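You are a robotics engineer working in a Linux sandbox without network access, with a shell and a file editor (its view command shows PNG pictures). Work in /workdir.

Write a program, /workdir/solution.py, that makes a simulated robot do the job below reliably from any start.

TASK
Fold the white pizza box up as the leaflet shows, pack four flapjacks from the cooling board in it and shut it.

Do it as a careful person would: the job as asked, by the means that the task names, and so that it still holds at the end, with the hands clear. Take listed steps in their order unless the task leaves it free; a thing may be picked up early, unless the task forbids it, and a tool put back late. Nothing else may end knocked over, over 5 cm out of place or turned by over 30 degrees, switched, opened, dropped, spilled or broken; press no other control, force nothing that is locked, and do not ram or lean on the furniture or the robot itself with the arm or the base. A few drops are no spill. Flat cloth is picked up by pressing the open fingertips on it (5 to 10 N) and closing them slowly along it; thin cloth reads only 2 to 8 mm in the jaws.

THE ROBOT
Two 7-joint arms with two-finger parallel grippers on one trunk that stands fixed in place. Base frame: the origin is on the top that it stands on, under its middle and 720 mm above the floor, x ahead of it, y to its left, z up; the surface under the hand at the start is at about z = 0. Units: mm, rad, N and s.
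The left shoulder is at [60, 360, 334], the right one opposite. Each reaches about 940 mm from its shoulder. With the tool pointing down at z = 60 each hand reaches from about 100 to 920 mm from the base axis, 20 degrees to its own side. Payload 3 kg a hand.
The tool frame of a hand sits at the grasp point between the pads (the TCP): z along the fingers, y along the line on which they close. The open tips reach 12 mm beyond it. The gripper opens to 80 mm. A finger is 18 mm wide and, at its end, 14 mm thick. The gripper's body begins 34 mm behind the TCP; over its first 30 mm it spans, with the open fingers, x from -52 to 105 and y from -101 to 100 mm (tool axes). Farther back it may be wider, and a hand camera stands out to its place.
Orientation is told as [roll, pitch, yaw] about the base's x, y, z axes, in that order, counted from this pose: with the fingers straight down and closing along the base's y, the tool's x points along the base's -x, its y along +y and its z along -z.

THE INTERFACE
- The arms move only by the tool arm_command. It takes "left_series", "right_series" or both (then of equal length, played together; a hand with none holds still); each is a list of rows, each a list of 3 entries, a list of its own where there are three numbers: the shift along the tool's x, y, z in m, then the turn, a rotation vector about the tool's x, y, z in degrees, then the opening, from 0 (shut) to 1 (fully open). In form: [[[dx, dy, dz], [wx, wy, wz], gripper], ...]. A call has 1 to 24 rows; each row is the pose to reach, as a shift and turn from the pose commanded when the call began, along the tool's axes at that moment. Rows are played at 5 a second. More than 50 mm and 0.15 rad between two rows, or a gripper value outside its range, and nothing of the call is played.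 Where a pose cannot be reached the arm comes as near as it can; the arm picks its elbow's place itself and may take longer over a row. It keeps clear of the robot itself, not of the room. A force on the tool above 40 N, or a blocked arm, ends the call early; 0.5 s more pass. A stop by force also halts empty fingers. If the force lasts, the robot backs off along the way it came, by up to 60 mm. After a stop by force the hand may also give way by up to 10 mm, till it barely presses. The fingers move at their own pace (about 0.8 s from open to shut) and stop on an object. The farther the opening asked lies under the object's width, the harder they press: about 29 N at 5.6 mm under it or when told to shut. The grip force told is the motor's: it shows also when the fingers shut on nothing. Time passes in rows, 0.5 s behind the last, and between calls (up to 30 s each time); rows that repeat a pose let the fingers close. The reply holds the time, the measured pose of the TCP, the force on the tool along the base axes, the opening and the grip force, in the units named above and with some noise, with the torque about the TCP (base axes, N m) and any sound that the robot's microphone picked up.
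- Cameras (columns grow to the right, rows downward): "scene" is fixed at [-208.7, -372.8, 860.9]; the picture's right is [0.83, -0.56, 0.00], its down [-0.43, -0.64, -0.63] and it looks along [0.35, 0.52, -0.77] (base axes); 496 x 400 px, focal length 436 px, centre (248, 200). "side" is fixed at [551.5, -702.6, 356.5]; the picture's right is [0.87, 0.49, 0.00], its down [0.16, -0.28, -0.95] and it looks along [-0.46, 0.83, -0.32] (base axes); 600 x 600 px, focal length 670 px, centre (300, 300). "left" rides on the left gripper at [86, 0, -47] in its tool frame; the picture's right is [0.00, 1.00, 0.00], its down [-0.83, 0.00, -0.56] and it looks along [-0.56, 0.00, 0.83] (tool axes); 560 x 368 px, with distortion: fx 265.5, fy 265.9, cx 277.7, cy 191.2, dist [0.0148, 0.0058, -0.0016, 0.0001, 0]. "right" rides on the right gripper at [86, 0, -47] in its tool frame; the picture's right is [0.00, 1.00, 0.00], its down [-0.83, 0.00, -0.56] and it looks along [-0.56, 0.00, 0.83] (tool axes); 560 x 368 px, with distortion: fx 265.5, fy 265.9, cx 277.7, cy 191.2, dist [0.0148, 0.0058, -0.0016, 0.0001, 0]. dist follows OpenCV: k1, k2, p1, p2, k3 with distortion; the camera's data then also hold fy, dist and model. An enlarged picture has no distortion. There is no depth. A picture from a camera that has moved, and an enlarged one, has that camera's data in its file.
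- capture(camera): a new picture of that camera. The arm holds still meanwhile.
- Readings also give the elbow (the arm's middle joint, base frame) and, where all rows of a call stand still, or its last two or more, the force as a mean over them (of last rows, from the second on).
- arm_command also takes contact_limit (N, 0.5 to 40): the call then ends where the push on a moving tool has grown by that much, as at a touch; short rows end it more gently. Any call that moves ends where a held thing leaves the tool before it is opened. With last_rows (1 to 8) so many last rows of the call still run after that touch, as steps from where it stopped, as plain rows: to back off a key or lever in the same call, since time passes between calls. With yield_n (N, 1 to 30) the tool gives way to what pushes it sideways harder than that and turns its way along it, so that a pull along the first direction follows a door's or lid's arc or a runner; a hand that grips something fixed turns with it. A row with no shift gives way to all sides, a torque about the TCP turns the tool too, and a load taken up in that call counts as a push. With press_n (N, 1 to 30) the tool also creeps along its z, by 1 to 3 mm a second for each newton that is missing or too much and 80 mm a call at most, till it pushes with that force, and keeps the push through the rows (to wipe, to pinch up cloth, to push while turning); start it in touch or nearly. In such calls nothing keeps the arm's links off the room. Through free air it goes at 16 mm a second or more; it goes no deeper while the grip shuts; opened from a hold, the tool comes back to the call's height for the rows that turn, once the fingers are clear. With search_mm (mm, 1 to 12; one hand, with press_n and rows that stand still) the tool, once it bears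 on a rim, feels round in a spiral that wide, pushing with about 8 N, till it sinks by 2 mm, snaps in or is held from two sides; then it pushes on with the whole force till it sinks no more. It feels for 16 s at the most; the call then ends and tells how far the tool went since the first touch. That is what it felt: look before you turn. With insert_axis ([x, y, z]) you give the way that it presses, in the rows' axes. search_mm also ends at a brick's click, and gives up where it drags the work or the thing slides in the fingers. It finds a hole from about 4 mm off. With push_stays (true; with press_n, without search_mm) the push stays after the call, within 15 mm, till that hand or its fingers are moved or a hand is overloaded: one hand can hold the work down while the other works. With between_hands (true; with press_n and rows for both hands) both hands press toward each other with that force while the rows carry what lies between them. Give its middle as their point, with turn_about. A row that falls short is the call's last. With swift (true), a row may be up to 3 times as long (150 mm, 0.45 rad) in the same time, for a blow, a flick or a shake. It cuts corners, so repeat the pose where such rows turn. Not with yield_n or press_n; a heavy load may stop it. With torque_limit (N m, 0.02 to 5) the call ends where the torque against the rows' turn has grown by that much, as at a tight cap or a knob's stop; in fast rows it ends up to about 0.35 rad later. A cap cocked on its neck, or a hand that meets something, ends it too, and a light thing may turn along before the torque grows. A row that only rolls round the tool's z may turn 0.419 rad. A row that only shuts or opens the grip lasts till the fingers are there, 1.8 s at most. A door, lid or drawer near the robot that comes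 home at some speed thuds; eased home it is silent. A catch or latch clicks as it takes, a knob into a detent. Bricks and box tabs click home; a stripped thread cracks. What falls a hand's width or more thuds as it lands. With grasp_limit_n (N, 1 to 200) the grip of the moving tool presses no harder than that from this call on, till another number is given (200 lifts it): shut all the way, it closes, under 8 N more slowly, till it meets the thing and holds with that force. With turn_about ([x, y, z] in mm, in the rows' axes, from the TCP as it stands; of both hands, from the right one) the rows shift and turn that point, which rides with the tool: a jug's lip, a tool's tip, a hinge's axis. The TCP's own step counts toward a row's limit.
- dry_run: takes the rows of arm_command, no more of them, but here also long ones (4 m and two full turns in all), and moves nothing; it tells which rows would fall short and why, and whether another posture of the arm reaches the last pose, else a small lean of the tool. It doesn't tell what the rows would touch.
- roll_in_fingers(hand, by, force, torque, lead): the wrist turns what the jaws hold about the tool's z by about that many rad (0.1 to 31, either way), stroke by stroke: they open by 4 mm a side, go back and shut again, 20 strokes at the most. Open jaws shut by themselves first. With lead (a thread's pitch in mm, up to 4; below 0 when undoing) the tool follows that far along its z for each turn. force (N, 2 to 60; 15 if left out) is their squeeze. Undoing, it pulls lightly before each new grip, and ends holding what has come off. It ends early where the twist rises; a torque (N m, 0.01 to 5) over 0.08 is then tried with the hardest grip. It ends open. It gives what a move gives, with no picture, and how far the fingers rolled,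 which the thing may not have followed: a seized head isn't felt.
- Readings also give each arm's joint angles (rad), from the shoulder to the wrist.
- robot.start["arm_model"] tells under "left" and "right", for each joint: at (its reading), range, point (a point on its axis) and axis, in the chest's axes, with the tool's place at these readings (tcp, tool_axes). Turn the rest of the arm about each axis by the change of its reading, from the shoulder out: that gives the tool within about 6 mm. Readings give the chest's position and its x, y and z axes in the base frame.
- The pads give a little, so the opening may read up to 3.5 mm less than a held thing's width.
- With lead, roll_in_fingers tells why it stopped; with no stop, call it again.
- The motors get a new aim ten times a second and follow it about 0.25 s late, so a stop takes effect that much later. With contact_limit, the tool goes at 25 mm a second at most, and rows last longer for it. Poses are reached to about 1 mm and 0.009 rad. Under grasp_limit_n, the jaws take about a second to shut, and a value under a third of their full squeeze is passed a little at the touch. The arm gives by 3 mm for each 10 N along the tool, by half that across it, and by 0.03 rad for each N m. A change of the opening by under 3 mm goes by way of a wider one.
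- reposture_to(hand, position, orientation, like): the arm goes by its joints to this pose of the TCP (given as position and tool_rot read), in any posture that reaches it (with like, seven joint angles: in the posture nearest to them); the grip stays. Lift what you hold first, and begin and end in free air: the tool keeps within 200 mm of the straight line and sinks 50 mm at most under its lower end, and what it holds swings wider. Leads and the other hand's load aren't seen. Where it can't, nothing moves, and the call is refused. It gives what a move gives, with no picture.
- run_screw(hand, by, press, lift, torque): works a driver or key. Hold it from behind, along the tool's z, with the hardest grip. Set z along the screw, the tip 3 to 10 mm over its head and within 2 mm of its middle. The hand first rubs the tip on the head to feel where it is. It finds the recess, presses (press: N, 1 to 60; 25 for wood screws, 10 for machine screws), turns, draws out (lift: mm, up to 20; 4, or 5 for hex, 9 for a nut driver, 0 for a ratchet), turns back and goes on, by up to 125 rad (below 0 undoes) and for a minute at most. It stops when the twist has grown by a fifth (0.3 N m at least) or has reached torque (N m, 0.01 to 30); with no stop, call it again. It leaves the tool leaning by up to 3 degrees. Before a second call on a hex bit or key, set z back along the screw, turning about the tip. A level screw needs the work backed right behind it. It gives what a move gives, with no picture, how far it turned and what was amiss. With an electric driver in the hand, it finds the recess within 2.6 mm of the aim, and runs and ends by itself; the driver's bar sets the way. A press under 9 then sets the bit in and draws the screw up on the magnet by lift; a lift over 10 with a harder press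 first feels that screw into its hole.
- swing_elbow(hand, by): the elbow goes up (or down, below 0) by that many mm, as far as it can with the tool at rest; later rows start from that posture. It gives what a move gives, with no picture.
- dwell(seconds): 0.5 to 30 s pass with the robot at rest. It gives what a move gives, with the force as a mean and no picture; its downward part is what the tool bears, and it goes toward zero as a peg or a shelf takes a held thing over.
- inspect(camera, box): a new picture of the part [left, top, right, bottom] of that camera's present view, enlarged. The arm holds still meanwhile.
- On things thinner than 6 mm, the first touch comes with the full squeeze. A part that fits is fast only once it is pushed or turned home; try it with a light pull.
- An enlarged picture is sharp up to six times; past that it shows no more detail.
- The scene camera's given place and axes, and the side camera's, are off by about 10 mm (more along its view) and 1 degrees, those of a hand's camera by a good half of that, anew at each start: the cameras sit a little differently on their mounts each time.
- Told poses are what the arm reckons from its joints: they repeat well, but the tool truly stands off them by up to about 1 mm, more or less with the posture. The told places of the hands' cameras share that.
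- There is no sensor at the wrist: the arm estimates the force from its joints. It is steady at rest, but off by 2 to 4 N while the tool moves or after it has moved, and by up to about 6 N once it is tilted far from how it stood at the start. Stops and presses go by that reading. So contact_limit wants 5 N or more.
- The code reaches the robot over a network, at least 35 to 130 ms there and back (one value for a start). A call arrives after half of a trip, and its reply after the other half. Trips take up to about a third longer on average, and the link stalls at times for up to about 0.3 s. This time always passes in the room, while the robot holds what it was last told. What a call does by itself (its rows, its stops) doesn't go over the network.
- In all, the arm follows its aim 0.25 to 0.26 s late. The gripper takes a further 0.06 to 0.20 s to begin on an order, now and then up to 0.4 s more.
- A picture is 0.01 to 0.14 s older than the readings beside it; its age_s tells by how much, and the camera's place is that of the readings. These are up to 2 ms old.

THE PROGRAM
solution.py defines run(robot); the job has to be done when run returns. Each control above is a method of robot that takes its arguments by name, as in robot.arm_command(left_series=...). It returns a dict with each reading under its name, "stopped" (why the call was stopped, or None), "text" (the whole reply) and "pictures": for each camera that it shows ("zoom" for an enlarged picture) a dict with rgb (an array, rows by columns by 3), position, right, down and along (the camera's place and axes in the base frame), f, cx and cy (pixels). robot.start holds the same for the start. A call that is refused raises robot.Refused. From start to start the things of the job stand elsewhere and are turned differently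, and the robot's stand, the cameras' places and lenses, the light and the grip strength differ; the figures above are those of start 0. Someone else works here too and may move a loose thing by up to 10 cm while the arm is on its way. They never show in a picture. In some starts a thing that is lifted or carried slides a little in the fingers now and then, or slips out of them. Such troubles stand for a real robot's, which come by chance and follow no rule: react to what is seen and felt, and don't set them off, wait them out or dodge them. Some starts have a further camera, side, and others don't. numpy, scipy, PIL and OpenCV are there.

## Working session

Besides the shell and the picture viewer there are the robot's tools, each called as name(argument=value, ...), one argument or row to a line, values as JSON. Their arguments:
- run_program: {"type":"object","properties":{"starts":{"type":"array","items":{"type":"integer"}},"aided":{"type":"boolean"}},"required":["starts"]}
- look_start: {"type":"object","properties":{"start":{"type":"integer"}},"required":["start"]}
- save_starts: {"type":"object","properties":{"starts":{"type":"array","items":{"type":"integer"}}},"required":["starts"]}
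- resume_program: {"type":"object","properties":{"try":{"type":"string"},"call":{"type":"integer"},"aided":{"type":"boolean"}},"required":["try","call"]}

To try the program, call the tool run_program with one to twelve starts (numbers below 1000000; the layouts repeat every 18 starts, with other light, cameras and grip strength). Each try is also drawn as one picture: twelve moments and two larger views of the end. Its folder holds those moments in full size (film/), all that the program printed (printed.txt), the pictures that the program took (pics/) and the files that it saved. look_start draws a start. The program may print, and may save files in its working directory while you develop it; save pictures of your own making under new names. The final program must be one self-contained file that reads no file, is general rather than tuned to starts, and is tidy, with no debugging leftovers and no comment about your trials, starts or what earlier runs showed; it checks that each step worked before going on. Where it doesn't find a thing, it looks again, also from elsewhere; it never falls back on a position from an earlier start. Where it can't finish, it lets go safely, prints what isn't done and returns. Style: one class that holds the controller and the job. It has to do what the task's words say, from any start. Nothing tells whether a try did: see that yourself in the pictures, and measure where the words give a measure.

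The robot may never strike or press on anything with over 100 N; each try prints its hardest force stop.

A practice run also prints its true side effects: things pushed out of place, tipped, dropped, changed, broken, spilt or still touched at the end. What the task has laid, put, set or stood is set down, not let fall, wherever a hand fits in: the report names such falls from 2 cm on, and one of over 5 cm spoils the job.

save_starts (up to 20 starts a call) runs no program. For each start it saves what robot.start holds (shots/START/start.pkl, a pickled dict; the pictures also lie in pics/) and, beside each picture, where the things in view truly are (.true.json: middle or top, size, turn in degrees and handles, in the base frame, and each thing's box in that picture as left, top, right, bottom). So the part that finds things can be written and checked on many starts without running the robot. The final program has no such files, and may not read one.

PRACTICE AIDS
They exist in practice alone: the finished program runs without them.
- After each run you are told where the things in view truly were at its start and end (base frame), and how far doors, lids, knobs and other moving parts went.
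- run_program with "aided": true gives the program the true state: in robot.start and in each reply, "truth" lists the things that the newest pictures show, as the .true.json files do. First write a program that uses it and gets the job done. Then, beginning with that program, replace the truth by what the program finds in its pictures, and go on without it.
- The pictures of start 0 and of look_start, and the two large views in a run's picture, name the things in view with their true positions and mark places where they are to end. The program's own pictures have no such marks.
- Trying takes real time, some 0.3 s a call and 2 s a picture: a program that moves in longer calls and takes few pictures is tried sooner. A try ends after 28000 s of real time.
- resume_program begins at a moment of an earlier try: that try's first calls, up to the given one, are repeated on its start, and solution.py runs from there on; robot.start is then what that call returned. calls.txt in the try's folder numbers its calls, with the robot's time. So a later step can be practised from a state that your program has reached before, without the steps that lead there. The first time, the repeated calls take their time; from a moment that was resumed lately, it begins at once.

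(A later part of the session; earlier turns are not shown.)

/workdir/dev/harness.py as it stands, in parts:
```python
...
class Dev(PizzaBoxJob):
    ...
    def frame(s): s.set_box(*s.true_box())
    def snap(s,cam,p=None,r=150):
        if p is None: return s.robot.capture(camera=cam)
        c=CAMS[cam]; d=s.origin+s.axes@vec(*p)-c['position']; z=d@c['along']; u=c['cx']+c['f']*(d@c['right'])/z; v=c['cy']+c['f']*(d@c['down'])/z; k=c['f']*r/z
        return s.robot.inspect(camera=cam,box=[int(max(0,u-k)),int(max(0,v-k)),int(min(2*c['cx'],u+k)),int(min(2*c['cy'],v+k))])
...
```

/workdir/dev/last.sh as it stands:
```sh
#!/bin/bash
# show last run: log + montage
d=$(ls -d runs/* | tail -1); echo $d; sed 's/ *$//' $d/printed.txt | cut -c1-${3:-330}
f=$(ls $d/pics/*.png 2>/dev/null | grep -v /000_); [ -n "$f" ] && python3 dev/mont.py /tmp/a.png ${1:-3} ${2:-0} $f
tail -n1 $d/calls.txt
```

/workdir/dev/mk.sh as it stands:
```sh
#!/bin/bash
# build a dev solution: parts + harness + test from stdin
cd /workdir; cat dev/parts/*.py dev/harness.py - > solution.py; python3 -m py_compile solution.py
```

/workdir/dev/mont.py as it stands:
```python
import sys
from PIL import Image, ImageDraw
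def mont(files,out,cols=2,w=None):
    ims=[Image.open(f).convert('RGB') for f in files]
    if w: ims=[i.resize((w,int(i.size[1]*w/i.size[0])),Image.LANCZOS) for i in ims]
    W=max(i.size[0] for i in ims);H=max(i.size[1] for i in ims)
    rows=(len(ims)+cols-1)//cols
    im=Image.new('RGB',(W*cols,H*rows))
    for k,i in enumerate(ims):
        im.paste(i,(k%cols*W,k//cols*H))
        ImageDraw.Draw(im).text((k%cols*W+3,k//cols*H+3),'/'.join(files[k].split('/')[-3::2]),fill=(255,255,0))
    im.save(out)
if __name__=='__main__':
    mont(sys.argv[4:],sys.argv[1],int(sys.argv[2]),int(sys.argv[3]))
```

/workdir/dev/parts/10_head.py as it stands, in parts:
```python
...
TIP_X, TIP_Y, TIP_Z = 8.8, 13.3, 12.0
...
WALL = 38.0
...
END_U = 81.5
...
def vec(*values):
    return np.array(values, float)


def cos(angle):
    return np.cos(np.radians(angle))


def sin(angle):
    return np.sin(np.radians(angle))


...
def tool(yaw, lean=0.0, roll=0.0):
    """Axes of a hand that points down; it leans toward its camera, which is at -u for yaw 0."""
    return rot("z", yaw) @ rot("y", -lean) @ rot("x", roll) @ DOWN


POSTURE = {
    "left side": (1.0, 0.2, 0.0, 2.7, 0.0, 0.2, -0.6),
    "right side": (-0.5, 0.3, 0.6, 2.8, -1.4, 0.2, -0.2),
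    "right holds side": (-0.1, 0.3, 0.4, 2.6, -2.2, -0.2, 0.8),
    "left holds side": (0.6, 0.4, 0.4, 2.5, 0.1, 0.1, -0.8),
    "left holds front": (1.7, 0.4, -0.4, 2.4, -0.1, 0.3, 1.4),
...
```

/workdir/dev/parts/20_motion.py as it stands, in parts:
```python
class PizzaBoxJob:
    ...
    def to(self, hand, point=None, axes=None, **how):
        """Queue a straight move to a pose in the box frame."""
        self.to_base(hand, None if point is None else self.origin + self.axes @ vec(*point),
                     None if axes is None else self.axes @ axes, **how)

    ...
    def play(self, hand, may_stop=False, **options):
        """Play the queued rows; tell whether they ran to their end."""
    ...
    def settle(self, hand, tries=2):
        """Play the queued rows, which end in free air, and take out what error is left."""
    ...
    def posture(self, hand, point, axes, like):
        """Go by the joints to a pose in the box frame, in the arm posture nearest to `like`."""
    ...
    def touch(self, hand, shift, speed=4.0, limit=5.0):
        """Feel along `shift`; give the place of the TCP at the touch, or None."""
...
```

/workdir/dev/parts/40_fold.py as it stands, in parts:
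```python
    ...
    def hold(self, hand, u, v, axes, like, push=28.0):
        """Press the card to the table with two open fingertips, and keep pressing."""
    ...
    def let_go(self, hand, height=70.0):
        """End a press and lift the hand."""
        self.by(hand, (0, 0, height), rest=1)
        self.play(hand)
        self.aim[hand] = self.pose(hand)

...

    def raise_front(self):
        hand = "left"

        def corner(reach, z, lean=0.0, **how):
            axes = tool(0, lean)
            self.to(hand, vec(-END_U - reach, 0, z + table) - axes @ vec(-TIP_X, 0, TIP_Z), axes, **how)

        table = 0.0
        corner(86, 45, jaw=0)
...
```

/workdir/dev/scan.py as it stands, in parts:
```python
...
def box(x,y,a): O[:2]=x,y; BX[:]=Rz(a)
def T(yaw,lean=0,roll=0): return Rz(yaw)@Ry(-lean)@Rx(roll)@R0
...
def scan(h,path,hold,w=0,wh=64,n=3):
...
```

```bash
cd /workdir/dev && cat fake.py && cat scan.py && cat kin.py && cat vis.py && ls /workdir /workdir/tries 2>/dev/null
```

```text
"""kinematic dry run of solution.py: clearances and joint margins per call"""
import sys; sys.path.insert(0,'/workdir/dev'); sys.path.insert(0,'/workdir')
from kin import *
import kin
def nm(i): return M.geom(i).name
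def skipw(a,b): return (b=='w_table' and a[-2:] in('l0','t1','t2','f1','f2','l1')) or a[-2:] in ('l0','l1','l2') or (b in('w_cakes','w_board') and a[-2:] in('t1','t2','f1','f2'))
def md(A,Bq,skip=None):
    best=(99,'','')
    for i in A:
        for j in Bq:
            if np.linalg.norm(D.geom_xpos[i]-D.geom_xpos[j])-M.geom_rbound[i]-M.geom_rbound[j]>best[0]/1000: continue
            if skip and skip(NM[i],NM[j]): continue
            d=mujoco.mj_geomDistance(M,D,i,j,0.1,None)*1000
            if d<best[0] and d!=0: best=(round(d),NM[i],NM[j])
    return best
NM=[nm(i) for i in range(M.ngeom)]
def clear(h):
    return md(G['left'],G['right']),md(G[h],G['w'],skipw)
class Fake:
    Refused=ValueError
    def __init__(s,start=0,box=None,verbose=True):
        d=pickle.load(open(f'/workdir/shots/{start}/start.pkl','rb'))
        s.q={h:np.array(d[h+'_joint angles']) for h in OFF}; s.w={h:80 for h in OFF}; s.cmd={h:fk(h,s.q[h]) for h in OFF}; s.t=0; s.box=box; s.verbose=verbose; s.log=[]
        s.start=s.reply()
    def reply(s,stopped=None):
        r={'stopped':stopped,'text':'','clock':s.t,'truth':[{'name':'white pizza box','centre':[*s.box[:2],2],'yaw':s.box[2]-90,'tilt':0}]}
        for h in OFF:
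            p,R=s.cmd[h]; r[h+'_position']=p; r[h+'_tool_rot']=R2rpy(R); r[h+'_grip_width']=s.w[h]; r[h+'_ft_force']=[0,0,0]; r[h+'_joint angles']=s.q[h]
        return r
    def begin(s): s.a=(99,'',''); s.b=(99,'',''); s.m=(9,0); s.e=0
    def check(s,h):
        for k in OFF: setq(k,s.q[k],s.w[k])
        a,b=clear(h); s.a=min(s.a,a); s.b=min(s.b,b)
        m=np.minimum(s.q[h]-LIM[:,0],LIM[:,1]-s.q[h]); s.m=min(s.m,(round(m.min(),2),m.argmin()+1))
    def end(s,h,kind):
        f=sys._getframe(3)
        while f.f_code.co_name in('play','settle','touch','posture','wait','look'): f=f.f_back
        s.log.append((f.f_code.co_name,h,s.a,s.b,s.m,s.e))
        bad=s.a[0]<15 or s.b[0]<10 or s.m[0]<.1 or s.e>.5
        if s.verbose and (bad or s.verbose>1): print('%4.0f'%s.t,f.f_code.co_name[:12],f.f_lineno,h[0],kind,'arms',*s.a,'| world',*s.b,'| j%d %.2f'%s.m[::-1],'ERR %.0f'%s.e if s.e>.5 else '',np.array2string(s.q[h],precision=2))
    def arm_command(s,left_series=None,right_series=None,**kw):
        h='left' if left_series else 'right'; p0,Ra=s.cmd[h]; s.begin()
        rows=left_series or right_series
        if 'contact_limit' in kw: rows=rows[:max(1,len(rows)//2)]
        for d,w,g in rows:
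            p,R=p0+Ra@V(*d)*1000,Ra@Rot.from_rotvec(w,degrees=True).as_matrix()
            for P in B.seg(None,s.cmd[h],(p,R),15,.05): s.q[h],e=ik(h,s.q[h],*P)
            s.cmd[h]=(p,R); s.w[h]=g*80; s.e=max(s.e,e); s.check(h); s.t+=.2
        s.t+=.6; s.end(h,'')
        return s.reply('touch' if 'contact_limit' in kw else None)
    def reposture_to(s,hand,position,orientation,like):
        s.begin(); s.cmd[hand]=(V(*position),rpy2R(orientation)); q0=s.q[hand]; q,s.e=ik(hand,like,*s.cmd[hand],it=100)
        for k in np.linspace(0,1,15): s.q[hand]=q0+(q-q0)*k; s.check(hand)
        s.t+=3; s.end(hand,'POST'); return s.reply()
    def dwell(s,seconds): s.t+=seconds; return s.reply()
    def capture(s,**k): return s.reply()
    inspect=capture
if __name__=='__main__':
    import solution as S
    a=[float(x) for x in sys.argv[1:]]+[1,0,0,0,0][len(sys.argv)-1:]
    f=Fake(int(a[1]),(S.WORK_PLACE[0]+a[2],S.WORK_PLACE[1]+a[3],a[4]),int(a[0])); j=S.Dev(f); j.robot.quiet=True; j.fake=True; j.felt=lambda *a,**k:True
    S.test(j); print('time',round(f.t))
from fake import *
np.set_printoptions(precision=2)
O=V(320,-108,0); BX=np.eye(3)
def box(x,y,a): O[:2]=x,y; BX[:]=Rz(a)
def T(yaw,lean=0,roll=0): return Rz(yaw)@Ry(-lean)@Rx(roll)@R0
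SH={'left':V(60,360),'right':V(60,-360)}
def family(h,p,R):
    m=1 if h=='right' else -1
    az=np.arctan2(p[1]-SH[h][1],p[0]-60)*m; out=[]
    yaw=np.arctan2(-R[1,0],-R[0,0])
    if h=='right' and yaw<-1.0: yaw+=2*np.pi
    if h=='left' and yaw>2.4: yaw-=2*np.pi
    for q3 in np.arange(-1.4,1.41,.2):
        best=None
        for q5,q6 in((0,.5),(1.2,.4),(-1.2,.4),(2.2,.4),(-2.2,.4),(0,-.2),(1,-.2),(-1,-.2)):
            q=np.array([az-q3,.4,q3,2.5,q5,q6,az-m*yaw-q5]); W=np.ones(7); W[2]=0
            q,e=ik(h,np.clip(q,LIM[:,0],LIM[:,1]),p,R,60,W)
            if e<.3 and not any(np.abs(q-o).max()<.05 for o in out): out.append(q)
    return out
def follow(h,q,path):
    Q=[q]
    for a,b in zip(path,path[1:]):
        for k,P in enumerate(B.seg(None,a,b,15,.05)):
            q,e=ik(h,q,*P)
            if e>.5: return None
            if k%3==2: Q.append(q)
        Q.append(q)
    return Q
def marg(Q): Q=np.array(Q); return np.minimum(Q-LIM[:,0],LIM[:,1]-Q).min()
def options(h,path,w):
    path=[(O+BX@V(*p),BX@R) for p,R in path]; out=[]
    for q in family(h,*path[0]):
        Q=follow(h,q,path)
        if Q is None or marg(Q)<.08: continue
        c=(99,)
        for x in Q: setq(h,x,w); c=min(c,md(G[h],G['w'],skipw))
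        out.append((Q,marg(Q),c))
    return out
def scan(h,path,hold,w=0,wh=64,n=3):
    o='left' if h=='right' else 'right'
    A=options(h,path,w); Bo=options(o,hold,wh); res=[]
    for Q,m,c in A:
        for Qh,mh,ch in Bo:
            setq(o,Qh[-1],wh); d=(99,)
            for x in Q: setq(h,x,w); d=min(d,md(G['left'],G['right']))
            sc=min(d[0],60)+min(c[0],40)+min(ch[0],40)+100*min(m,.4)+100*min(mh,.4)-5*abs(Q[0][4])-5*abs(Qh[0][4])-10*abs(Q[0][2])-10*abs(Qh[0][2])
            res.append((sc,d,c,ch,m,mh,Q[0],Qh[0]))
    res.sort(key=lambda r:-r[0]); print(h,len(A),len(Bo))
    for r in res[:n]: print('  ',*r[1],'|',*r[2],'|',*r[3],'| m %.2f %.2f'%r[4:6],r[6].round(1).tolist(),r[7].round(1).tolist())
import numpy as np, pickle, mujoco
from scipy.spatial.transform import Rotation as Rot
from base import *
AM=pickle.load(open('/workdir/shots/0/start.pkl','rb'))['arm_model']
LIM=np.array(AM['right']['range'])
def arm_xml(h):
    m=1 if h=='right' else -1
    return f'''<body name="{h}0" pos="0.06 {-0.36*m} 0.001">
 <geom name="{h}_l0" type="capsule" fromto="0 0 0.03 0 0 0.1" size="0.075"/>
 <body pos="0 0 0.333"><joint name="{h}1"/><geom name="{h}_l1" type="capsule" fromto="0 0 -0.2 0 0 -0.05" size="0.06"/>
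 <body quat="1 -1 0 0"><joint name="{h}2"/><geom name="{h}_l2" type="capsule" fromto="0 0 -0.07 0 0 0.07" size="0.06"/>
 <body pos="0 -0.316 0" quat="1 1 0 0"><joint name="{h}3"/><geom name="{h}_l3" type="capsule" fromto="0 0 -0.22 0 0 -0.07" size="0.06"/>
 <body pos="0.0825 0 0" quat="1 1 0 0"><joint name="{h}4"/><geom name="{h}_l4" type="capsule" fromto="0 0 -0.06 0 0 0.06" size="0.058"/>
 <body pos="-0.0825 0.384 0" quat="1 -1 0 0"><joint name="{h}5"/><geom name="{h}_l5a" type="capsule" fromto="0 0 -0.31 0 0 -0.21" size="0.058"/>
   <geom name="{h}_l5b" type="capsule" fromto="0 0.06 -0.2 0 0.095 -0.04" size="0.03"/><geom name="{h}_l5c" type="cylinder" fromto="0 0.015 0 0 0.125 0" size="0.049"/>
 <body quat="1 1 0 0"><joint name="{h}6"/><geom name="{h}_l6a" type="cylinder" fromto="0 0 -0.02 0 0 0.05" size="0.048"/><geom name="{h}_l6b" type="cylinder" fromto="0.088 -0.052 0 0.088 0.08 0" size="0.044"/>
   <geom name="{h}_l6c" type="capsule" fromto="0 0 0.005 0.088 0.02 0" size="0.045"/>
 <body pos="0.088 0 0" quat="1 1 0 0"><joint name="{h}7"/><geom name="{h}_l7" type="cylinder" fromto="0 0 0.05 0 0 0.107" size="0.044"/>
 <body name="{h}_tcp" pos="0 0 0.207" euler="0 0 180">
   <geom name="{h}_nub" type="box" pos="0 0.06 -0.125" size="0.03 0.028 0.018"/>
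   <geom name="{h}_hand" type="mesh" mesh="hand"/>
   <geom name="{h}_bbox" type="box" pos="-0.04 0 -0.06" size="0.012 0.02 0.018"/>
   <geom name="{h}_cam" type="box" pos="0.087 0 -0.067" euler="0 -34 0" size="0.014 0.014 0.014"/>
   <geom name="{h}_stalk" type="capsule" fromto="0.03 0 -0.092 0.08 0 -0.07" size="0.007"/>
   <body><joint name="{h}f1" type="slide" axis="0 1 0"/><geom name="{h}_f1" type="mesh" mesh="fing"/><geom name="{h}_t1" type="box" pos="0 0.0067 0.0033" size="0.0088 0.0067 0.0087"/></body>
   <body euler="0 0 180"><joint name="{h}f2" type="slide" axis="0 1 0"/><geom name="{h}_f2" type="mesh" mesh="fing"/><geom name="{h}_t2" type="box" pos="0 0.0067 0.0033" size="0.0088 0.0067 0.0087"/></body>
 </body></body></body></body></body></body></body></body></body>'''
def vs(L): return ' '.join('%g'%(c/1000) for p in L for c in p)
HAND=[(sx*x,sy*y,z) for sx in(-1,1) for sy in(-1,1) for x,y,z in((17,96,-34),(21,101,-42),(28,99,-95),(28,88,-106))]
FING=[(sx*x,y,z) for sx in(-1,1) for x,y,z in((9,9,-5.4),(9,15,-5.4),(10.5,25,-22),(10.5,25,-34),(10.5,11,-34))]
XML=f'''<mujoco><compiler angle="degree"/><default><geom contype="0" conaffinity="0"/></default><asset><mesh name="hand" vertex="{vs(HAND)}"/><mesh name="fing" vertex="{vs(FING)}"/></asset><worldbody>
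<geom name="w_table" type="box" pos="0.3 0 -0.02" size="0.4 0.8 0.02"/>
<geom name="w_foot" type="cylinder" fromto="0 0 0 0 0 0.09" size="0.05"/>
<geom name="w_bracket" type="box" pos="-0.01 0 0.10" size="0.085 0.035 0.015"/>
<geom name="w_pole" type="capsule" fromto="0 0 0.1 -0.12 0 0.9" size="0.022"/>
<geom name="w_board" type="box" pos="0.125 0.18 0.004" size="0.12 0.11 0.004"/>
<geom name="w_cakes" type="box" pos="0.125 0.18 0.019" size="0.105 0.072 0.011"/>
<geom name="w_sill" type="box" pos="0.65 -0.48 0.012" size="0.05 0.3 0.014"/><geom name="w_frame" type="box" pos="0.7 -0.5 0.4" size="0.04 0.3 0.4"/><geom name="w_wall" type="box" pos="0.75 0 0.5" size="0.05 0.8 0.5"/>
<geom name="w_leaflet" type="mesh" mesh="leaf"/>
{arm_xml('left')}{arm_xml('right')}</worldbody><asset><mesh name="leaf" vertex="{vs([(x,y,z) for y in (68,530) for x,z in ((325 if y<100 else 295,0),(570,0),(475 if y<100 else 445,265),(540,265))])}"/></asset></mujoco>'''
M=mujoco.MjModel.from_xml_string(XML); D=mujoco.MjData(M)
def std(h,q):
    m=1 if h=='right' else -1
    return np.array([m*q[0],q[1],m*q[2],-q[3],m*q[4],np.pi-q[5],m*q[6]])
SG={h:np.array([m,1,m,-1,m,-1,m]) for h,m in(('right',1),('left',-1))}
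OFF={'left':0,'right':9}
def setq(h,q,w=None):
    D.qpos[OFF[h]:OFF[h]+7]=std(h,q)
    if w is not None: D.qpos[OFF[h]+7:OFF[h]+9]=w/2000
    mujoco.mj_kinematics(M,D)
def fk(h,q):
    setq(h,q); b=D.body(h+'_tcp'); return b.xpos*1000,b.xmat.reshape(3,3).copy()
def jac(h):
    p=D.body(h+'_tcp').xpos; a=D.xaxis[OFF[h]:OFF[h]+7]; c=D.xanchor[OFF[h]:OFF[h]+7]
    return np.r_[np.cross(a,p-c).T,a.T]*SG[h]
G={k:[i for i in range(M.ngeom) if M.geom(i).name.startswith(k)] for k in('left','right','w')}
def mind(A,Bq,skip=None):
    best=(200,'','')
    for i in A:
        for j in Bq:
            if np.linalg.norm(D.geom_xpos[i]-D.geom_xpos[j])-M.geom_rbound[i]-M.geom_rbound[j]>best[0]/1000: continue
            if skip and skip(M.geom(i).name,M.geom(j).name): continue
            d=mujoco.mj_geomDistance(M,D,i,j,0.2,None)*1000
            if d<best[0]: best=(round(d,1),M.geom(i).name,M.geom(j).name)
    return best
def ik(h,q,p,R,it=30,W=np.ones(7)):
    q=np.array(q,float)
    for k in range(it):
        a,A=fk(h,q); e=np.r_[(p-a)/1000,Rot.from_matrix(R@A.T).as_rotvec()]
        if np.abs(e).max()<2e-5: break
        J=jac(h)*W
        for _ in range(3):
            d=W*(J.T@np.linalg.solve(J@J.T+1e-5*np.eye(6),e)); d*=min(1,.3/np.abs(d).max())
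            bad=(q+d<LIM[:,0])|(q+d>LIM[:,1])
            if not bad.any(): break
            J[:,bad]=0
        q=np.clip(q+d,LIM[:,0],LIM[:,1])
    return q,np.linalg.norm(e[:3])*1000+np.linalg.norm(e[3:])*200
import numpy as np, cv2, json
from PIL import Image
def load(f):
    f=f[:-4] if f.endswith('.png') else f
    p=json.load(open(f+'.json'))
    for k in ('position','right','down','along'): p[k]=np.array(p[k])
    p['rgb']=np.array(Image.open(f+'.png').convert('RGB')); return p
def proj(p,X):
    d=np.asarray(X,float)-p['position']; z=d@p['along']; x=d@p['right']/z; y=d@p['down']/z
    if p.get('dist') is not None:
        k1,k2,p1,p2,k3=p['dist']; r=x*x+y*y; k=1+r*(k1+r*(k2+r*k3))
        x,y=x*k+2*p1*x*y+p2*(r+2*x*x),y*k+p1*(r+2*y*y)+2*p2*x*y
    return np.stack([p['cx']+p['f']*x,p['cy']+p.get('fy',p['f'])*y],-1)
def rect(p,o,a,b,ar,br,s):
    A,Bb=np.meshgrid(np.arange(ar[0],ar[1],1/s),np.arange(br[0],br[1],1/s))
    X=np.array(o)+A[...,None]*np.array(a)+Bb[...,None]*np.array(b)
    uv=(proj(p,X)-0.5).astype(np.float32)
    return cv2.remap(p['rgb'],uv[...,0],uv[...,1],cv2.INTER_LINEAR)
def grid(im,ar,br,s,step=10):
    o=im.copy()
    for a in range(int(np.ceil(ar[0]/step))*step,ar[1],step):
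        x=int((a-ar[0])*s); cv2.line(o,(x,0),(x,im.shape[0]),(0,255,255),1)
    for a in range(int(np.ceil(br[0]/step))*step,br[1],step):
        x=int((a-br[0])*s); cv2.line(o,(0,x),(im.shape[1],x),(0,255,255),1)
    o=cv2.addWeighted(o,.3,im,.7,0)
    for a in range(int(np.ceil(ar[0]/step))*step,ar[1],step): cv2.putText(o,str(a),(int((a-ar[0])*s),10),0,.35,(255,255,0))
    for a in range(int(np.ceil(br[0]/step))*step,br[1],step): cv2.putText(o,str(a),(0,int((a-br[0])*s)),0,.35,(255,255,0))
    return o
/workdir:
__pycache__
dev
pics
runs
shots
solution.py
start0
tools_truth.py
```

```bash
cd /workdir && ls runs | tail -20; ls pics | head -50; ls start0/pics; sed 's/ *$//' runs/024_start14/printed.txt | cut -c1-250 | head -60
```

```text
006_start17
007_start7
008_start2
009_start7
010_start7
011_start7
012_start7
013_start7
014_start7
015_start7
016_start1
016_start16
017_start8
018_start8
019_start8
020_start8
021_start8
022_start8
023_start14
024_start14
000_left.json
000_left.png
000_right.json
000_right.png
000_scene.json
000_scene.png
000_side.json
000_side.png
1 raise_front  t183 L[-175.8    0.1   14.9] F[-1  0  4] w0.0 BOX(322,-119,1 y1 t0) lbe=81 lfe=80 ls=80 rbe=79 rfe=80 rs=80
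2 raise_front  t184 L[-174.9   -0.7   15.1] F[-1  1  2] w0.0
3 raise_front  t186 L[-175.2   -1.    12. ] F[0 1 2] w0.0  TOUCH7
4 raise_front  t187 L[-174.5   -0.    12.2] F[0 1 2] w0.0
5 raise_front  t188 L[-169.    -0.    12.1] F[-11   1   0] w0.0
6 raise_front  t191 L[-160.1   -0.5   36.6] F[-13   0   5] w0.0 BOX(324,-118,1 y1 t0) iw=16 wt=23
7 raise_front  t193 L[-167.8   -0.4   13.7] F[-5  1  2] w0.0 iw=3 wt=6
8 raise_front  t197 L[-88.2  -0.4  73.8] F[-2 -1  2] w0.0 fw=81 iw=9 lfe=87 rfe=87 wt=25
9 raise_front  t198 L[-80.3  -0.4  72.7] F[-3 -2  5] w0.0 fw=88 lfe=89 rfe=89
10 raise_front  t199 L[-72.6  -0.7  65.5] F[-2  1  9] w0.0 fw=91 iw=13 lfe=96 rfe=95 wt=37
11 raise_front  t201 L[-120.3   -0.6   96.8] F[1 0 1] w0.0 fw=47 iw=4 lfe=80 rfe=80 wt=15
12 let_go  t202 R[44.3 -9.5 66.9] F[ 0 -1  0] w63.7
13 hold  t204 R[190.6   0.1  90.6] F[0 1 0] w63.7
14 hold repo t205 R[190.   -0.4  80.1] F[-1  0  0] w63.7
15 hold  t207 R[190.3  -0.1  15.1] F[ 0 -1  3] w63.7
16 hold  t208 R[190.3  -0.1  14.9] F[-3 -3 14] w63.7
17 roll_front  t211 L[-145.2   -0.3   86.7] F[2 2 3] w40.0
18 roll_front repo t212 L[-144.8   -0.2   75.1] F[-1  1  2] w40.0 fw=44
19 roll_front  t214 L[-122.2    0.1   73.9] F[1 0 1] w42.8
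20 roll_front  t216 L[-102.    -0.2   75.8] F[-1  1  2] w43.2 fw=48
21 roll_front  t217 L[-92.5  -0.   69.4] F[0 2 1] w43.2 fw=55 wt=17
22 roll_front  t218 L[-85.3   0.7  59.4] F[-2 -1  2] w43.2 fw=60 lfe=82 rfe=82
23 roll_front  t219 L[-82.6  -0.4  53.6] F[-2  2  3] w43.2 fw=61
24 roll_front  t221 L[-77.7   0.2  46.6] F[-2  1  3] w39.2 fw=68 lfe=84 rfe=84
25 roll_front  t222 L[-70.4  -0.9  47.3] F[-5  7 22] w28.1 fw=87 iw=-9 lfe=89 rfe=89 wt=6
26 roll_front  t223 L[-72.   -1.4  46.6] F[-4 11 34] w22.3 fw=91 iw=-12 lfe=90 rfe=90 wt=0
27 roll_front  t225 L[-78.1  -1.5  40.5] F[-8  6 26] w15.1 fw=104 iw=-28 lfe=150 rfe=150 wt=-22
28 roll_front  t226 L[-76.3  -2.   41. ] F[-2  9 27] w12.2 iw=-31 lfe=147 rfe=148 wt=-17
29 roll_front  t228 L[-76.   -2.   41.8] F[-1  9 28] w10.1 fw=102 lfe=140 rfe=140 wt=-14
30 test  t231 L[-77.9  -2.1  47. ] F[-1  2  3] w29.5 fw=88 iw=-13 lfe=89 rfe=89 wt=-0
31 test  t232 L[-78.6  -0.   89.5] F[-1  0 -1] w29.5 BOX(326,-119,21 y1 t11) bw=5 fw=68 l=6 lfe=84 rfe=85
32 snap capt t0
```

View /workdir/start0/pics/000_side.png

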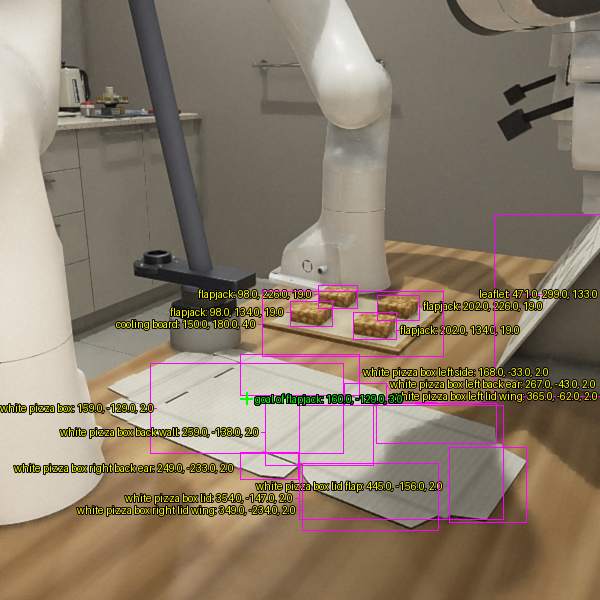

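```bash
cd /workdir/dev && python3 - <<'E'
s=open('parts/40_fold.py').read()
s=s[:s.index('    def raise_front(self):')]+'''    def seat_ears(self):
        """Press the front ears down to the floor, which stands the sides upright."""
        self.to("left", (-84, 0, 62), tool(0), jaw=76, rest=2)
        self.to("left", (-84, 0, 35.5 + TIP_Z), speed=15, rest=5)
        self.play("left")
        self.to("left", (-84, 0, 62), speed=20)
        self.play("left")

    def roll_front(self):
        hand = "left"

        def back(u, z, v, jaw=0.0, **how):
            axes = tool(-90)
            self.to(hand, vec(u, v, z + table) - axes @ vec(0, jaw / 2 + TIP_Y, TIP_Z), axes, jaw=jaw, **how)

        table = 0.0
        back(-END_U - 86, 60, 0)
        self.play(hand)
        self.posture(hand, (-END_U - 86 - TIP_Y, 0, 50), tool(-90), POSTURE["left rolls"])
        back(-END_U - 85, 3, 0, speed=100)
        self.settle(hand, 1)
        table = self.touch(hand, (0, 0, -7), speed=3.5)[2] - TIP_Z
        back(-END_U - 84, 0.5, 0)
        self.settle(hand, 1)
        back(-END_U - 74, 0.5, 0, speed=12)
        self.play(hand)
        for angle in (10, 20, 30, 40):
            back(-END_U - WALL - 36 * cos(angle), 0.5 + 36 * sin(angle), 0)
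        self.to(hand, rest=3)
        self.play(hand)
        back(-END_U - 86, 24, 0)
        back(-END_U - 88, 10, 42)
        back(-END_U - 87, 2, 42, rest=1)
        back(-END_U - 75, 2, 42, speed=15)
        self.play(hand)
        for angle in range(10, 91, 5):
            back(-END_U - 74 * cos(angle), 74 * sin(angle) - 5, 42, np.clip(angle - 30, 0, 34))
        self.play(hand)
        for part in ((10, 20, 30), (40, 50, 60), (70, 80), (90,)):
            for angle in part:
                back(-END_U + 35 * sin(angle) - 1.5 * cos(angle), 39.5 + 35 * cos(angle) + 1.5 * sin(angle), 42, 34,
                     speed=20)
            self.play(hand)
        for part in ((10, 20), (30, 40), (50, 60), (70, 80), (90,)):
            for angle in part:
                reach = np.interp(angle, (0, 60), (15, 22))
                pad = -74.5 + reach * cos(angle) + 1.5 * sin(angle)
                back(pad + TIP_Y, 39.5 - reach * sin(angle) + 1.5 * cos(angle), 42,
                     pad - np.interp(angle, (10, 30), (-92, -83.5)), speed=15)
            self.play(hand)
        self.to(hand, jaw=0, rest=3)
        self.play(hand)
'''
open('parts/40_fold.py','w').write(s)
E
./mk.sh <<'E'
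def test(j):
    j.frame()
    if hasattr(j,'fake'):
        j.posture('right',(110,-30,75),tool(180),POSTURE['right ears']); j.hold('right',45,-10,tool(180,14),POSTURE['right holds back'])
        j.posture('left',(-180,0,60),tool(0),POSTURE['left holds front'])
    j.seat_ears()
    j.roll_front()
E
python3 fake.py 2 14 | tail -24
```

```text
  11 hold 212 r  arms 99   | world 40 right_cam w_table | j4 0.54  [-0.63  0.83  1.01  2.5  -1.06  0.71 -1.85]
  14 test 397 l POST arms -33 left_hand right_l6b | world -62 left_t1 w_leaflet | j4 0.58  [ 1.57  0.36 -0.14  2.45  0.15  0.34  1.3 ]
  18 seat_ears 292 l  arms 4 left_l6b right_l5c | world 63 left_cam w_bracket | j4 0.61  [ 1.39  0.44 -0.15  2.36  0.18  0.36  1.08]
  19 seat_ears 294 l  arms 4 left_l6b right_l5c | world 84 left_cam w_bracket | j4 0.67  [ 1.4   0.4  -0.16  2.37  0.17  0.39  1.1 ]
  22 roll_front 305 l  arms 12 left_l7 right_l5c | world 36 left_cam w_bracket | j4 0.58  [ 1.23  0.32  0.16  2.46 -0.14  0.37 -0.07]
  25 roll_front 306 l POST arms 44 left_nub right_l5c | world 49 left_hand w_foot | j4 0.58  [ 1.38  0.38  0.02  2.45 -0.03  0.31 -0.14]
  26 roll_front 308 l  arms 52 left_nub right_l5c | world 45 left_hand w_foot | j4 0.60  [ 1.38  0.48  0.02  2.42 -0.03  0.24 -0.14]
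  27 roll_front 309 l  arms 64 left_nub right_l5c | world 45 left_hand w_foot | j4 0.62  [ 1.38  0.49  0.02  2.42 -0.04  0.23 -0.14]
  28 roll_front 311 l  arms 65 left_nub right_l5c | world 45 left_hand w_foot | j4 0.62  [ 1.38  0.49  0.02  2.42 -0.04  0.23 -0.14]
  30 roll_front 313 l  arms 60 left_nub right_l5c | world 46 left_hand w_table | j4 0.62  [ 1.36  0.49  0.02  2.41 -0.04  0.24 -0.16]
  32 roll_front 317 l  arms 38 left_nub right_l5c | world 49 left_hand w_bracket | j4 0.61  [ 1.34  0.43  0.02  2.43 -0.03  0.29 -0.18]
  34 roll_front 322 l  arms 51 left_nub right_l5c | world 7 left_hand w_bracket | j4 0.48  [ 1.34  0.43  0.02  2.54 -0.04  0.16 -0.18]
  38 roll_front 325 l  arms 30 left_nub right_l5c | world 7 left_hand w_bracket | j4 0.46  [ 1.22  0.25  0.02  2.54 -0.01  0.35 -0.32]
  40 roll_front 330 l  arms 23 left_hand right_bbox | world 39 left_hand w_bracket | j4 0.50  [ 1.19  0.25  0.01  2.53 -0.01  0.36 -0.36]
  42 roll_front 330 l  arms 13 left_hand right_bbox | world 53 left_hand w_bracket | j4 0.51  [ 1.17  0.3   0.01  2.5  -0.01  0.34 -0.39]
  43 roll_front 330 l  arms 10 left_hand right_bbox | world 65 left_hand w_bracket | j4 0.54  [ 1.16  0.34  0.    2.49 -0.    0.31 -0.4 ]
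  44 roll_front 330 l  arms 10 left_hand right_bbox | world 68 left_hand w_bracket | j4 0.55  [ 1.16  0.35  0.    2.49 -0.    0.3  -0.4 ]
  46 roll_front 337 l  arms 7 left_hand right_l7 | world 69 left_hand w_bracket | j4 0.55  [ 1.16  0.37  0.    2.48 -0.    0.29 -0.41]
  47 roll_front 337 l  arms 5 left_hand right_l7 | world 74 left_hand w_bracket | j4 0.56  [ 1.15  0.4   0.    2.47 -0.    0.27 -0.41]
  49 roll_front 337 l  arms 5 left_hand right_l7 | world 68 left_hand w_table | j4 0.57  [ 1.16  0.42  0.    2.47 -0.    0.26 -0.41]
  50 roll_front 337 l  arms 7 left_hand right_bbox | world 64 left_hand w_table | j4 0.57  [ 1.16  0.42  0.    2.47 -0.    0.25 -0.4 ]
  50 roll_front 337 l  arms 7 left_hand right_bbox | world 67 left_hand w_bracket | j4 0.57  [ 1.17  0.42  0.    2.47 -0.    0.25 -0.4 ]
  52 roll_front 339 l  arms 7 left_hand right_bbox | world 67 left_hand w_bracket | j4 0.57  [ 1.17  0.42  0.    2.47 -0.    0.25 -0.4 ]
time 52
```

```bash
cd /workdir/dev && cat > /tmp/s.py <<'E'
import sys; sys.path.insert(0,'/workdir/dev')
from scan import *
box(322,-117,0)
for v,lean,roll in ((20,12,0),(20,12,8),(0,15,8),(20,20,0)):
    print(v,lean,roll)
    path=[((-180,0,12),T(-90)),((-180,v,14),T(-90)),((-112,v,80),T(-90,lean,roll)),((-77,v,53),T(-90,lean,roll)),((-78,v,30),T(-90,lean,roll))]
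    scan('left',path,[((55,-12,80),T(180,15)),((55,-12,17),T(180,15))],w=20,n=2)
E
time python3 /tmp/s.py
```

```text
20 12 0
left 13 15
   -6 left_nub right_l5c | 29 left_hand w_bracket | 39 right_cam w_table | m 0.46 0.45 [1.4, 0.5, -0.0, 2.4, 0.0, 0.2, -0.2] [1.0, 0.2, -0.4, 2.6, 0.4, 0.6, -2.9]
   -11 left_l6b right_l5c | 29 left_hand w_bracket | 39 right_cam w_table | m 0.46 0.45 [1.4, 0.5, -0.0, 2.4, 0.0, 0.2, -0.2] [0.8, 0.2, -0.2, 2.6, 0.3, 0.6, -2.8]
20 12 8
left 12 15
   5 left_hand right_bbox | 29 left_hand w_bracket | 39 right_cam w_table | m 0.44 0.45 [1.4, 0.5, -0.0, 2.4, 0.0, 0.2, -0.2] [-0.5, 0.4, 1.0, 2.6, -0.3, 0.6, -2.4]
   5 left_hand right_bbox | 29 left_hand w_bracket | 39 right_cam w_table | m 0.48 0.45 [1.1, 0.5, 0.2, 2.4, -0.4, 0.3, 0.1] [-0.5, 0.4, 1.0, 2.6, -0.3, 0.6, -2.4]
0 15 8
left 13 15
   -9 left_nub right_l5c | 46 left_hand w_bracket | 39 right_cam w_table | m 0.44 0.44 [1.4, 0.5, -0.0, 2.4, 0.0, 0.2, -0.2] [0.6, 0.2, -0.0, 2.6, 0.3, 0.6, -2.8]
   -7 left_nub right_l5c | 46 left_hand w_bracket | 39 right_cam w_table | m 0.44 0.45 [1.4, 0.5, -0.0, 2.4, 0.0, 0.2, -0.2] [0.8, 0.2, -0.2, 2.6, 0.3, 0.6, -2.8]
20 20 0
left 13 15
   7 left_hand right_bbox | 24 left_hand w_bracket | 39 right_cam w_table | m 0.36 0.45 [1.4, 0.5, -0.0, 2.4, 0.0, 0.2, -0.2] [-0.5, 0.4, 1.0, 2.6, -0.3, 0.6, -2.4]
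   7 left_hand right_bbox | 24 left_hand w_bracket | 39 right_cam w_table | m 0.36 0.45 [1.1, 0.5, 0.2, 2.4, -0.4, 0.3, 0.1] [-0.5, 0.4, 1.0, 2.6, -0.3, 0.6, -2.4]
real	0m11.577s
user	0m11.714s
sys	0m0.054s
```

```bash
cd /workdir/dev && python3 - <<'E'
s=open('parts/40_fold.py').read()
s=s.replace('''        back(-END_U - 88, 10, 42)
        back(-END_U - 87, 2, 42, rest=1)
        back(-END_U - 75, 2, 42, speed=15)
''','''        back(-END_U - 86, 2, 0, rest=1)
        back(-END_U - 75, 2, 0, speed=15)
''').replace('74 * sin(angle) - 5, 42, np.clip','74 * sin(angle) - 5, np.clip(angle - 30, 0, 44), np.clip').replace(', 42,',', 44,')
open('parts/40_fold.py','w').write(s)
E
./mk.sh <<'E'
def test(j):
    j.frame()
    if hasattr(j,'fake'):
        j.posture('right',(110,-30,75),tool(180),POSTURE['right ears']); j.hold('right',45,-10,tool(180,14),POSTURE['right holds back'])
        j.posture('left',(-180,0,60),tool(0),POSTURE['left holds front'])
    j.let_go('right',60); j.to('right',(130,-20,80)); j.play('right')
    j.seat_ears()
    j.to('left',(-180,0,70),tool(-90),jaw=0); j.play('left')
    j.hold('right',57,-12,tool(180,15),POSTURE['right holds back'])
    j.frame()
    j.snap('side',(-80,0,30),90); j.snap('right')
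    try: j.roll_front()
    finally: j.snap('side',(-80,0,30),90); j.snap('right'); j.snap('left')
E
python3 fake.py 1 14 | tail -12
```

```text
   3 test 395 r POST arms 99   | world -14 right_hand w_wall | j4 0.53  [-0.88  0.83  1.24  2.51 -1.28  0.82 -1.76]
  14 test 396 l POST arms -33 left_hand right_l6b | world -62 left_t1 w_leaflet | j4 0.58  [ 1.57  0.36 -0.14  2.45  0.15  0.34  1.3 ]
  55 roll_front 329 l  arms 14 left_hand right_bbox | world 68 left_hand w_bracket | j4 0.54  [ 1.17  0.35 -0.    2.49  0.    0.3  -0.4 ]
  56 roll_front 336 l  arms 13 left_hand right_bbox | world 69 left_hand w_bracket | j4 0.55  [ 1.16  0.37 -0.    2.48  0.    0.29 -0.41]
  58 roll_front 336 l  arms 12 left_hand right_bbox | world 73 left_hand w_bracket | j4 0.56  [ 1.16  0.39 -0.    2.48  0.    0.27 -0.42]
  59 roll_front 336 l  arms 11 left_hand right_bbox | world 67 left_hand w_table | j4 0.56  [ 1.16  0.41 -0.    2.47  0.    0.26 -0.41]
  60 roll_front 336 l  arms 11 left_hand right_bbox | world 64 left_hand w_table | j4 0.56  [ 1.17  0.42 -0.    2.48  0.    0.25 -0.41]
  61 roll_front 336 l  arms 12 left_hand right_bbox | world 63 left_hand w_table | j4 0.56  [ 1.17  0.42 -0.    2.48  0.    0.24 -0.4 ]
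  62 roll_front 338 l  arms 12 left_hand right_bbox | world 63 left_hand w_table | j4 0.56  [ 1.17  0.42 -0.    2.48  0.    0.24 -0.4 ]
time 62
```

resume_program(
  try="023_start14",
  call=76,
  aided=true,
)

```text
start 14: the program ran to its end; ended at 229 s after 34 calls; force stops 0; side effects: bake box is still touched; bake box left front ear is still touched; picture: runs/025_start14/film.png
truly, at the start (base frame, mm): white pizza box middle [148.0, -130.0, 2.0], turned -84.0 degrees; flapjack middle [98.0, 226.0, 19.0], turned -84.0 degrees; white pizza box inside top [150.0, -129.0, 3.0], turned -84.0 degrees; flapjack middle [202.0, 134.0, 19.0], turned -83.0 degrees; flapjack middle [98.0, 134.0, 19.0], turned -87.0 degrees; flapjack middle [202.0, 226.0, 19.0], turned -91.0 degrees; leaflet middle [466.0, 284.0, 133.0], turned -88.0 degrees; white pizza box lid flap middle [434.0, -99.0, 2.0], turned to 0.0 degrees (shut 90.0, open 0.0); white pizza box left lid wing middle [337.0, -22.0, 2.0], turned to 0.0 degrees (shut 90.0, open 0.0); white pizza box lid middle [343.0, -108.0, 2.0], turned to 0.0 degrees (shut 90.0, open 0.0)
truly, at the end (base frame, mm): white pizza box middle [323.0, -118.0, 1.0], turned -89.0 degrees; flapjack middle [98.0, 226.0, 19.0], turned -84.0 degrees; white pizza box inside top [325.0, -118.0, 3.0], turned -89.0 degrees; flapjack middle [202.0, 134.0, 19.0], turned -83.0 degrees; flapjack middle [98.0, 134.0, 19.0], turned -87.0 degrees; flapjack middle [202.0, 226.0, 19.0], turned -91.0 degrees; white pizza box left front ear middle [244.0, -63.0, 24.0], turned to 89.5 degrees (shut 90.0, open 0.0); white pizza box back wall middle [424.0, -116.0, 1.0], turned to 0.3 degrees (shut 90.0, open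 0.0); white pizza box right back ear middle [407.0, -175.0, 23.0], turned to 78.8 degrees (shut 90.0, open 0.0); white pizza box front wall middle [223.0, -120.0, 2.0], turned to -0.0 degrees (shut 90.0, open 0.0); white pizza box wall top middle [200.0, -120.0, 2.0], turned to 9.5 degrees (shut 90.0, open 0.0); white pizza box left back ear middle [404.0, -58.0, 23.0], turned to 81.1 degrees (shut 90.0, open 0.0); white pizza box inner wall middle [179.0, -120.0, 7.0], turned to 2.4 degrees (shut 90.0, open 0.0); white pizza box left side middle [322.0, -38.0, 20.0], turned to 80.6 degrees (shut 90.0, open 0.0); white pizza box right side middle [325.0, -197.0, 20.0], turned to 81.2 degrees (shut 90.0, open 0.0); white pizza box right front ear middle [242.0, -176.0, 24.0], turned to 79.6 degrees (shut 90.0, open 0.0)
truly, parts that move: white pizza box lid flap turns from 90 (shut) to 0 (open) degrees: 0 at the start, 0 to 0 on the way, 0 at the end; white pizza box left lid wing turns from 90 (shut) to 0 (open) degrees: 0 at the start, 0 to 0 on the way, 0 at the end; white pizza box lid turns from 90 (shut) to 0 (open) degrees: 0 at the start, -0.1 to 0 on the way, -0 at the end; white pizza box back wall turns from 90 (shut) to 0 (open) degrees: 0.2 at the start, 0 to 0.3 on the way, 0.3 at the end; white pizza box right back ear turns from 90 (shut) to 0 (open) degrees: 78.8 at the start, 78.8 to 78.8 on the way, 78.8 at the end; white pizza box inner wall turns from 90 (shut) to 0 (open) degrees: -0 at the start, -0 to 15.2 on the way, 2.4 at the end; white pizza box left back ear turns from 90 (shut) to 0 (open) degrees: 81.2 at the start, 81.1 to 81.2 on the way, 81.1 at the end; white pizza box wall top turns from 90 (shut) to 0 (open) degrees: 0.3 at the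 start, 0 to 19.6 on the way, 9.5 at the end
```

```bash
cd /workdir && dev/last.sh 3
```

```text
runs/025_start14
1 let_go  t183 R[44.3 -9.2 66.9] F[ 0 -1  0] w63.7 BOX(322,-119,2 y1 t0) lbe=81 lfe=80 ls=80 rbe=79 rfe=80 rs=80
2 test  t184 R[129.7 -20.3  80.6] F[0 1 0] w63.7
3 seat_ears  t188 L[-83.9  -1.6  51.7] F[-1  2 13] w74.5
4 seat_ears  t189 L[-83.9   0.1  61.3] F[2 0 0] w75.6 rs=81
5 test  t192 L[-179.7   -0.    69.6] F[0 0 2] w0.0
6 hold  t193 R[ 57.5 -12.1  90.8] F[ 1 -1  0] w63.7
7 hold repo t194 R[ 56.7 -11.5  80. ] F[ 0 -1  0] w63.7
8 hold  t196 R[ 57.  -11.9  17. ] F[0 0 3] w63.4
9 hold  t198 R[ 56.8 -11.9  16.6] F[-1 -6 26] w63.4
10 snap insp t0
11 snap capt t0
12 roll_front  t198 L[-181.    -0.2   72. ] F[-1  1  0] w0.0
13 roll_front repo t200 L[-181.     0.1   49.9] F[-1  1  1] w0.0
14 roll_front  t200 L[-179.6    0.3   15.2] F[1 0 3] w0.0
15 roll_front  t202 L[-179.6   -0.3   12.1] F[1 2 2] w0.0  TOUCH7
16 roll_front  t203 L[-178.8    0.1   12. ] F[1 1 3] w0.0
17 roll_front  t204 L[-178.9   -0.    13.2] F[0 2 2] w0.0
18 roll_front  t206 L[-173.5   -0.3   12.9] F[-13   1   1] w0.0
19 roll_front  t208 L[-164.8   -0.4   37.3] F[-14   2   5] w0.0 BOX(324,-118,1 y1 t0) fw=2 iw=15 wt=20
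20 roll_front  t210 L[-172.2    0.2   14.7] F[-7  2  3] w0.0 fw=-0 iw=1 wt=5
21 roll_front  t214 L[-111.7   43.6   82. ] F[-1  2  2] w33.8 iw=2 wt=10
22 roll_front  t216 L[-95.5  43.7  83.3] F[-1  1  1] w33.8
23 roll_front  t218 L[-82.2  43.9  71.2] F[ 0 -1  2] w33.8
24 roll_front  t219 L[-78.   43.8  60.2] F[0 0 3] w33.8
25 roll_front  t220 L[-76.8  44.4  54.2] F[ 0 -1  2] w33.8
26 roll_front  t222 L[-72.8  43.5  48.6] F[0 1 3] w29.5
27 roll_front  t223 L[-71.   43.7  41.1] F[2 1 2] w25.6 lfe=82
28 roll_front  t225 L[-72.9  43.7  34.7] F[0 1 2] w21.6
29 roll_front  t226 L[-76.6  43.4  31.3] F[1 1 1] w14.8
30 roll_front  t227 L[-78.7  43.9  30.5] F[0 1 1] w10.8
31 roll_front  t229 L[-76.5  43.6  30.6] F[ 3 -1  0] w2.9 lfe=90
32 snap insp t0
33 snap capt t0
34 snap capt t0

110 228.9 s capture
```

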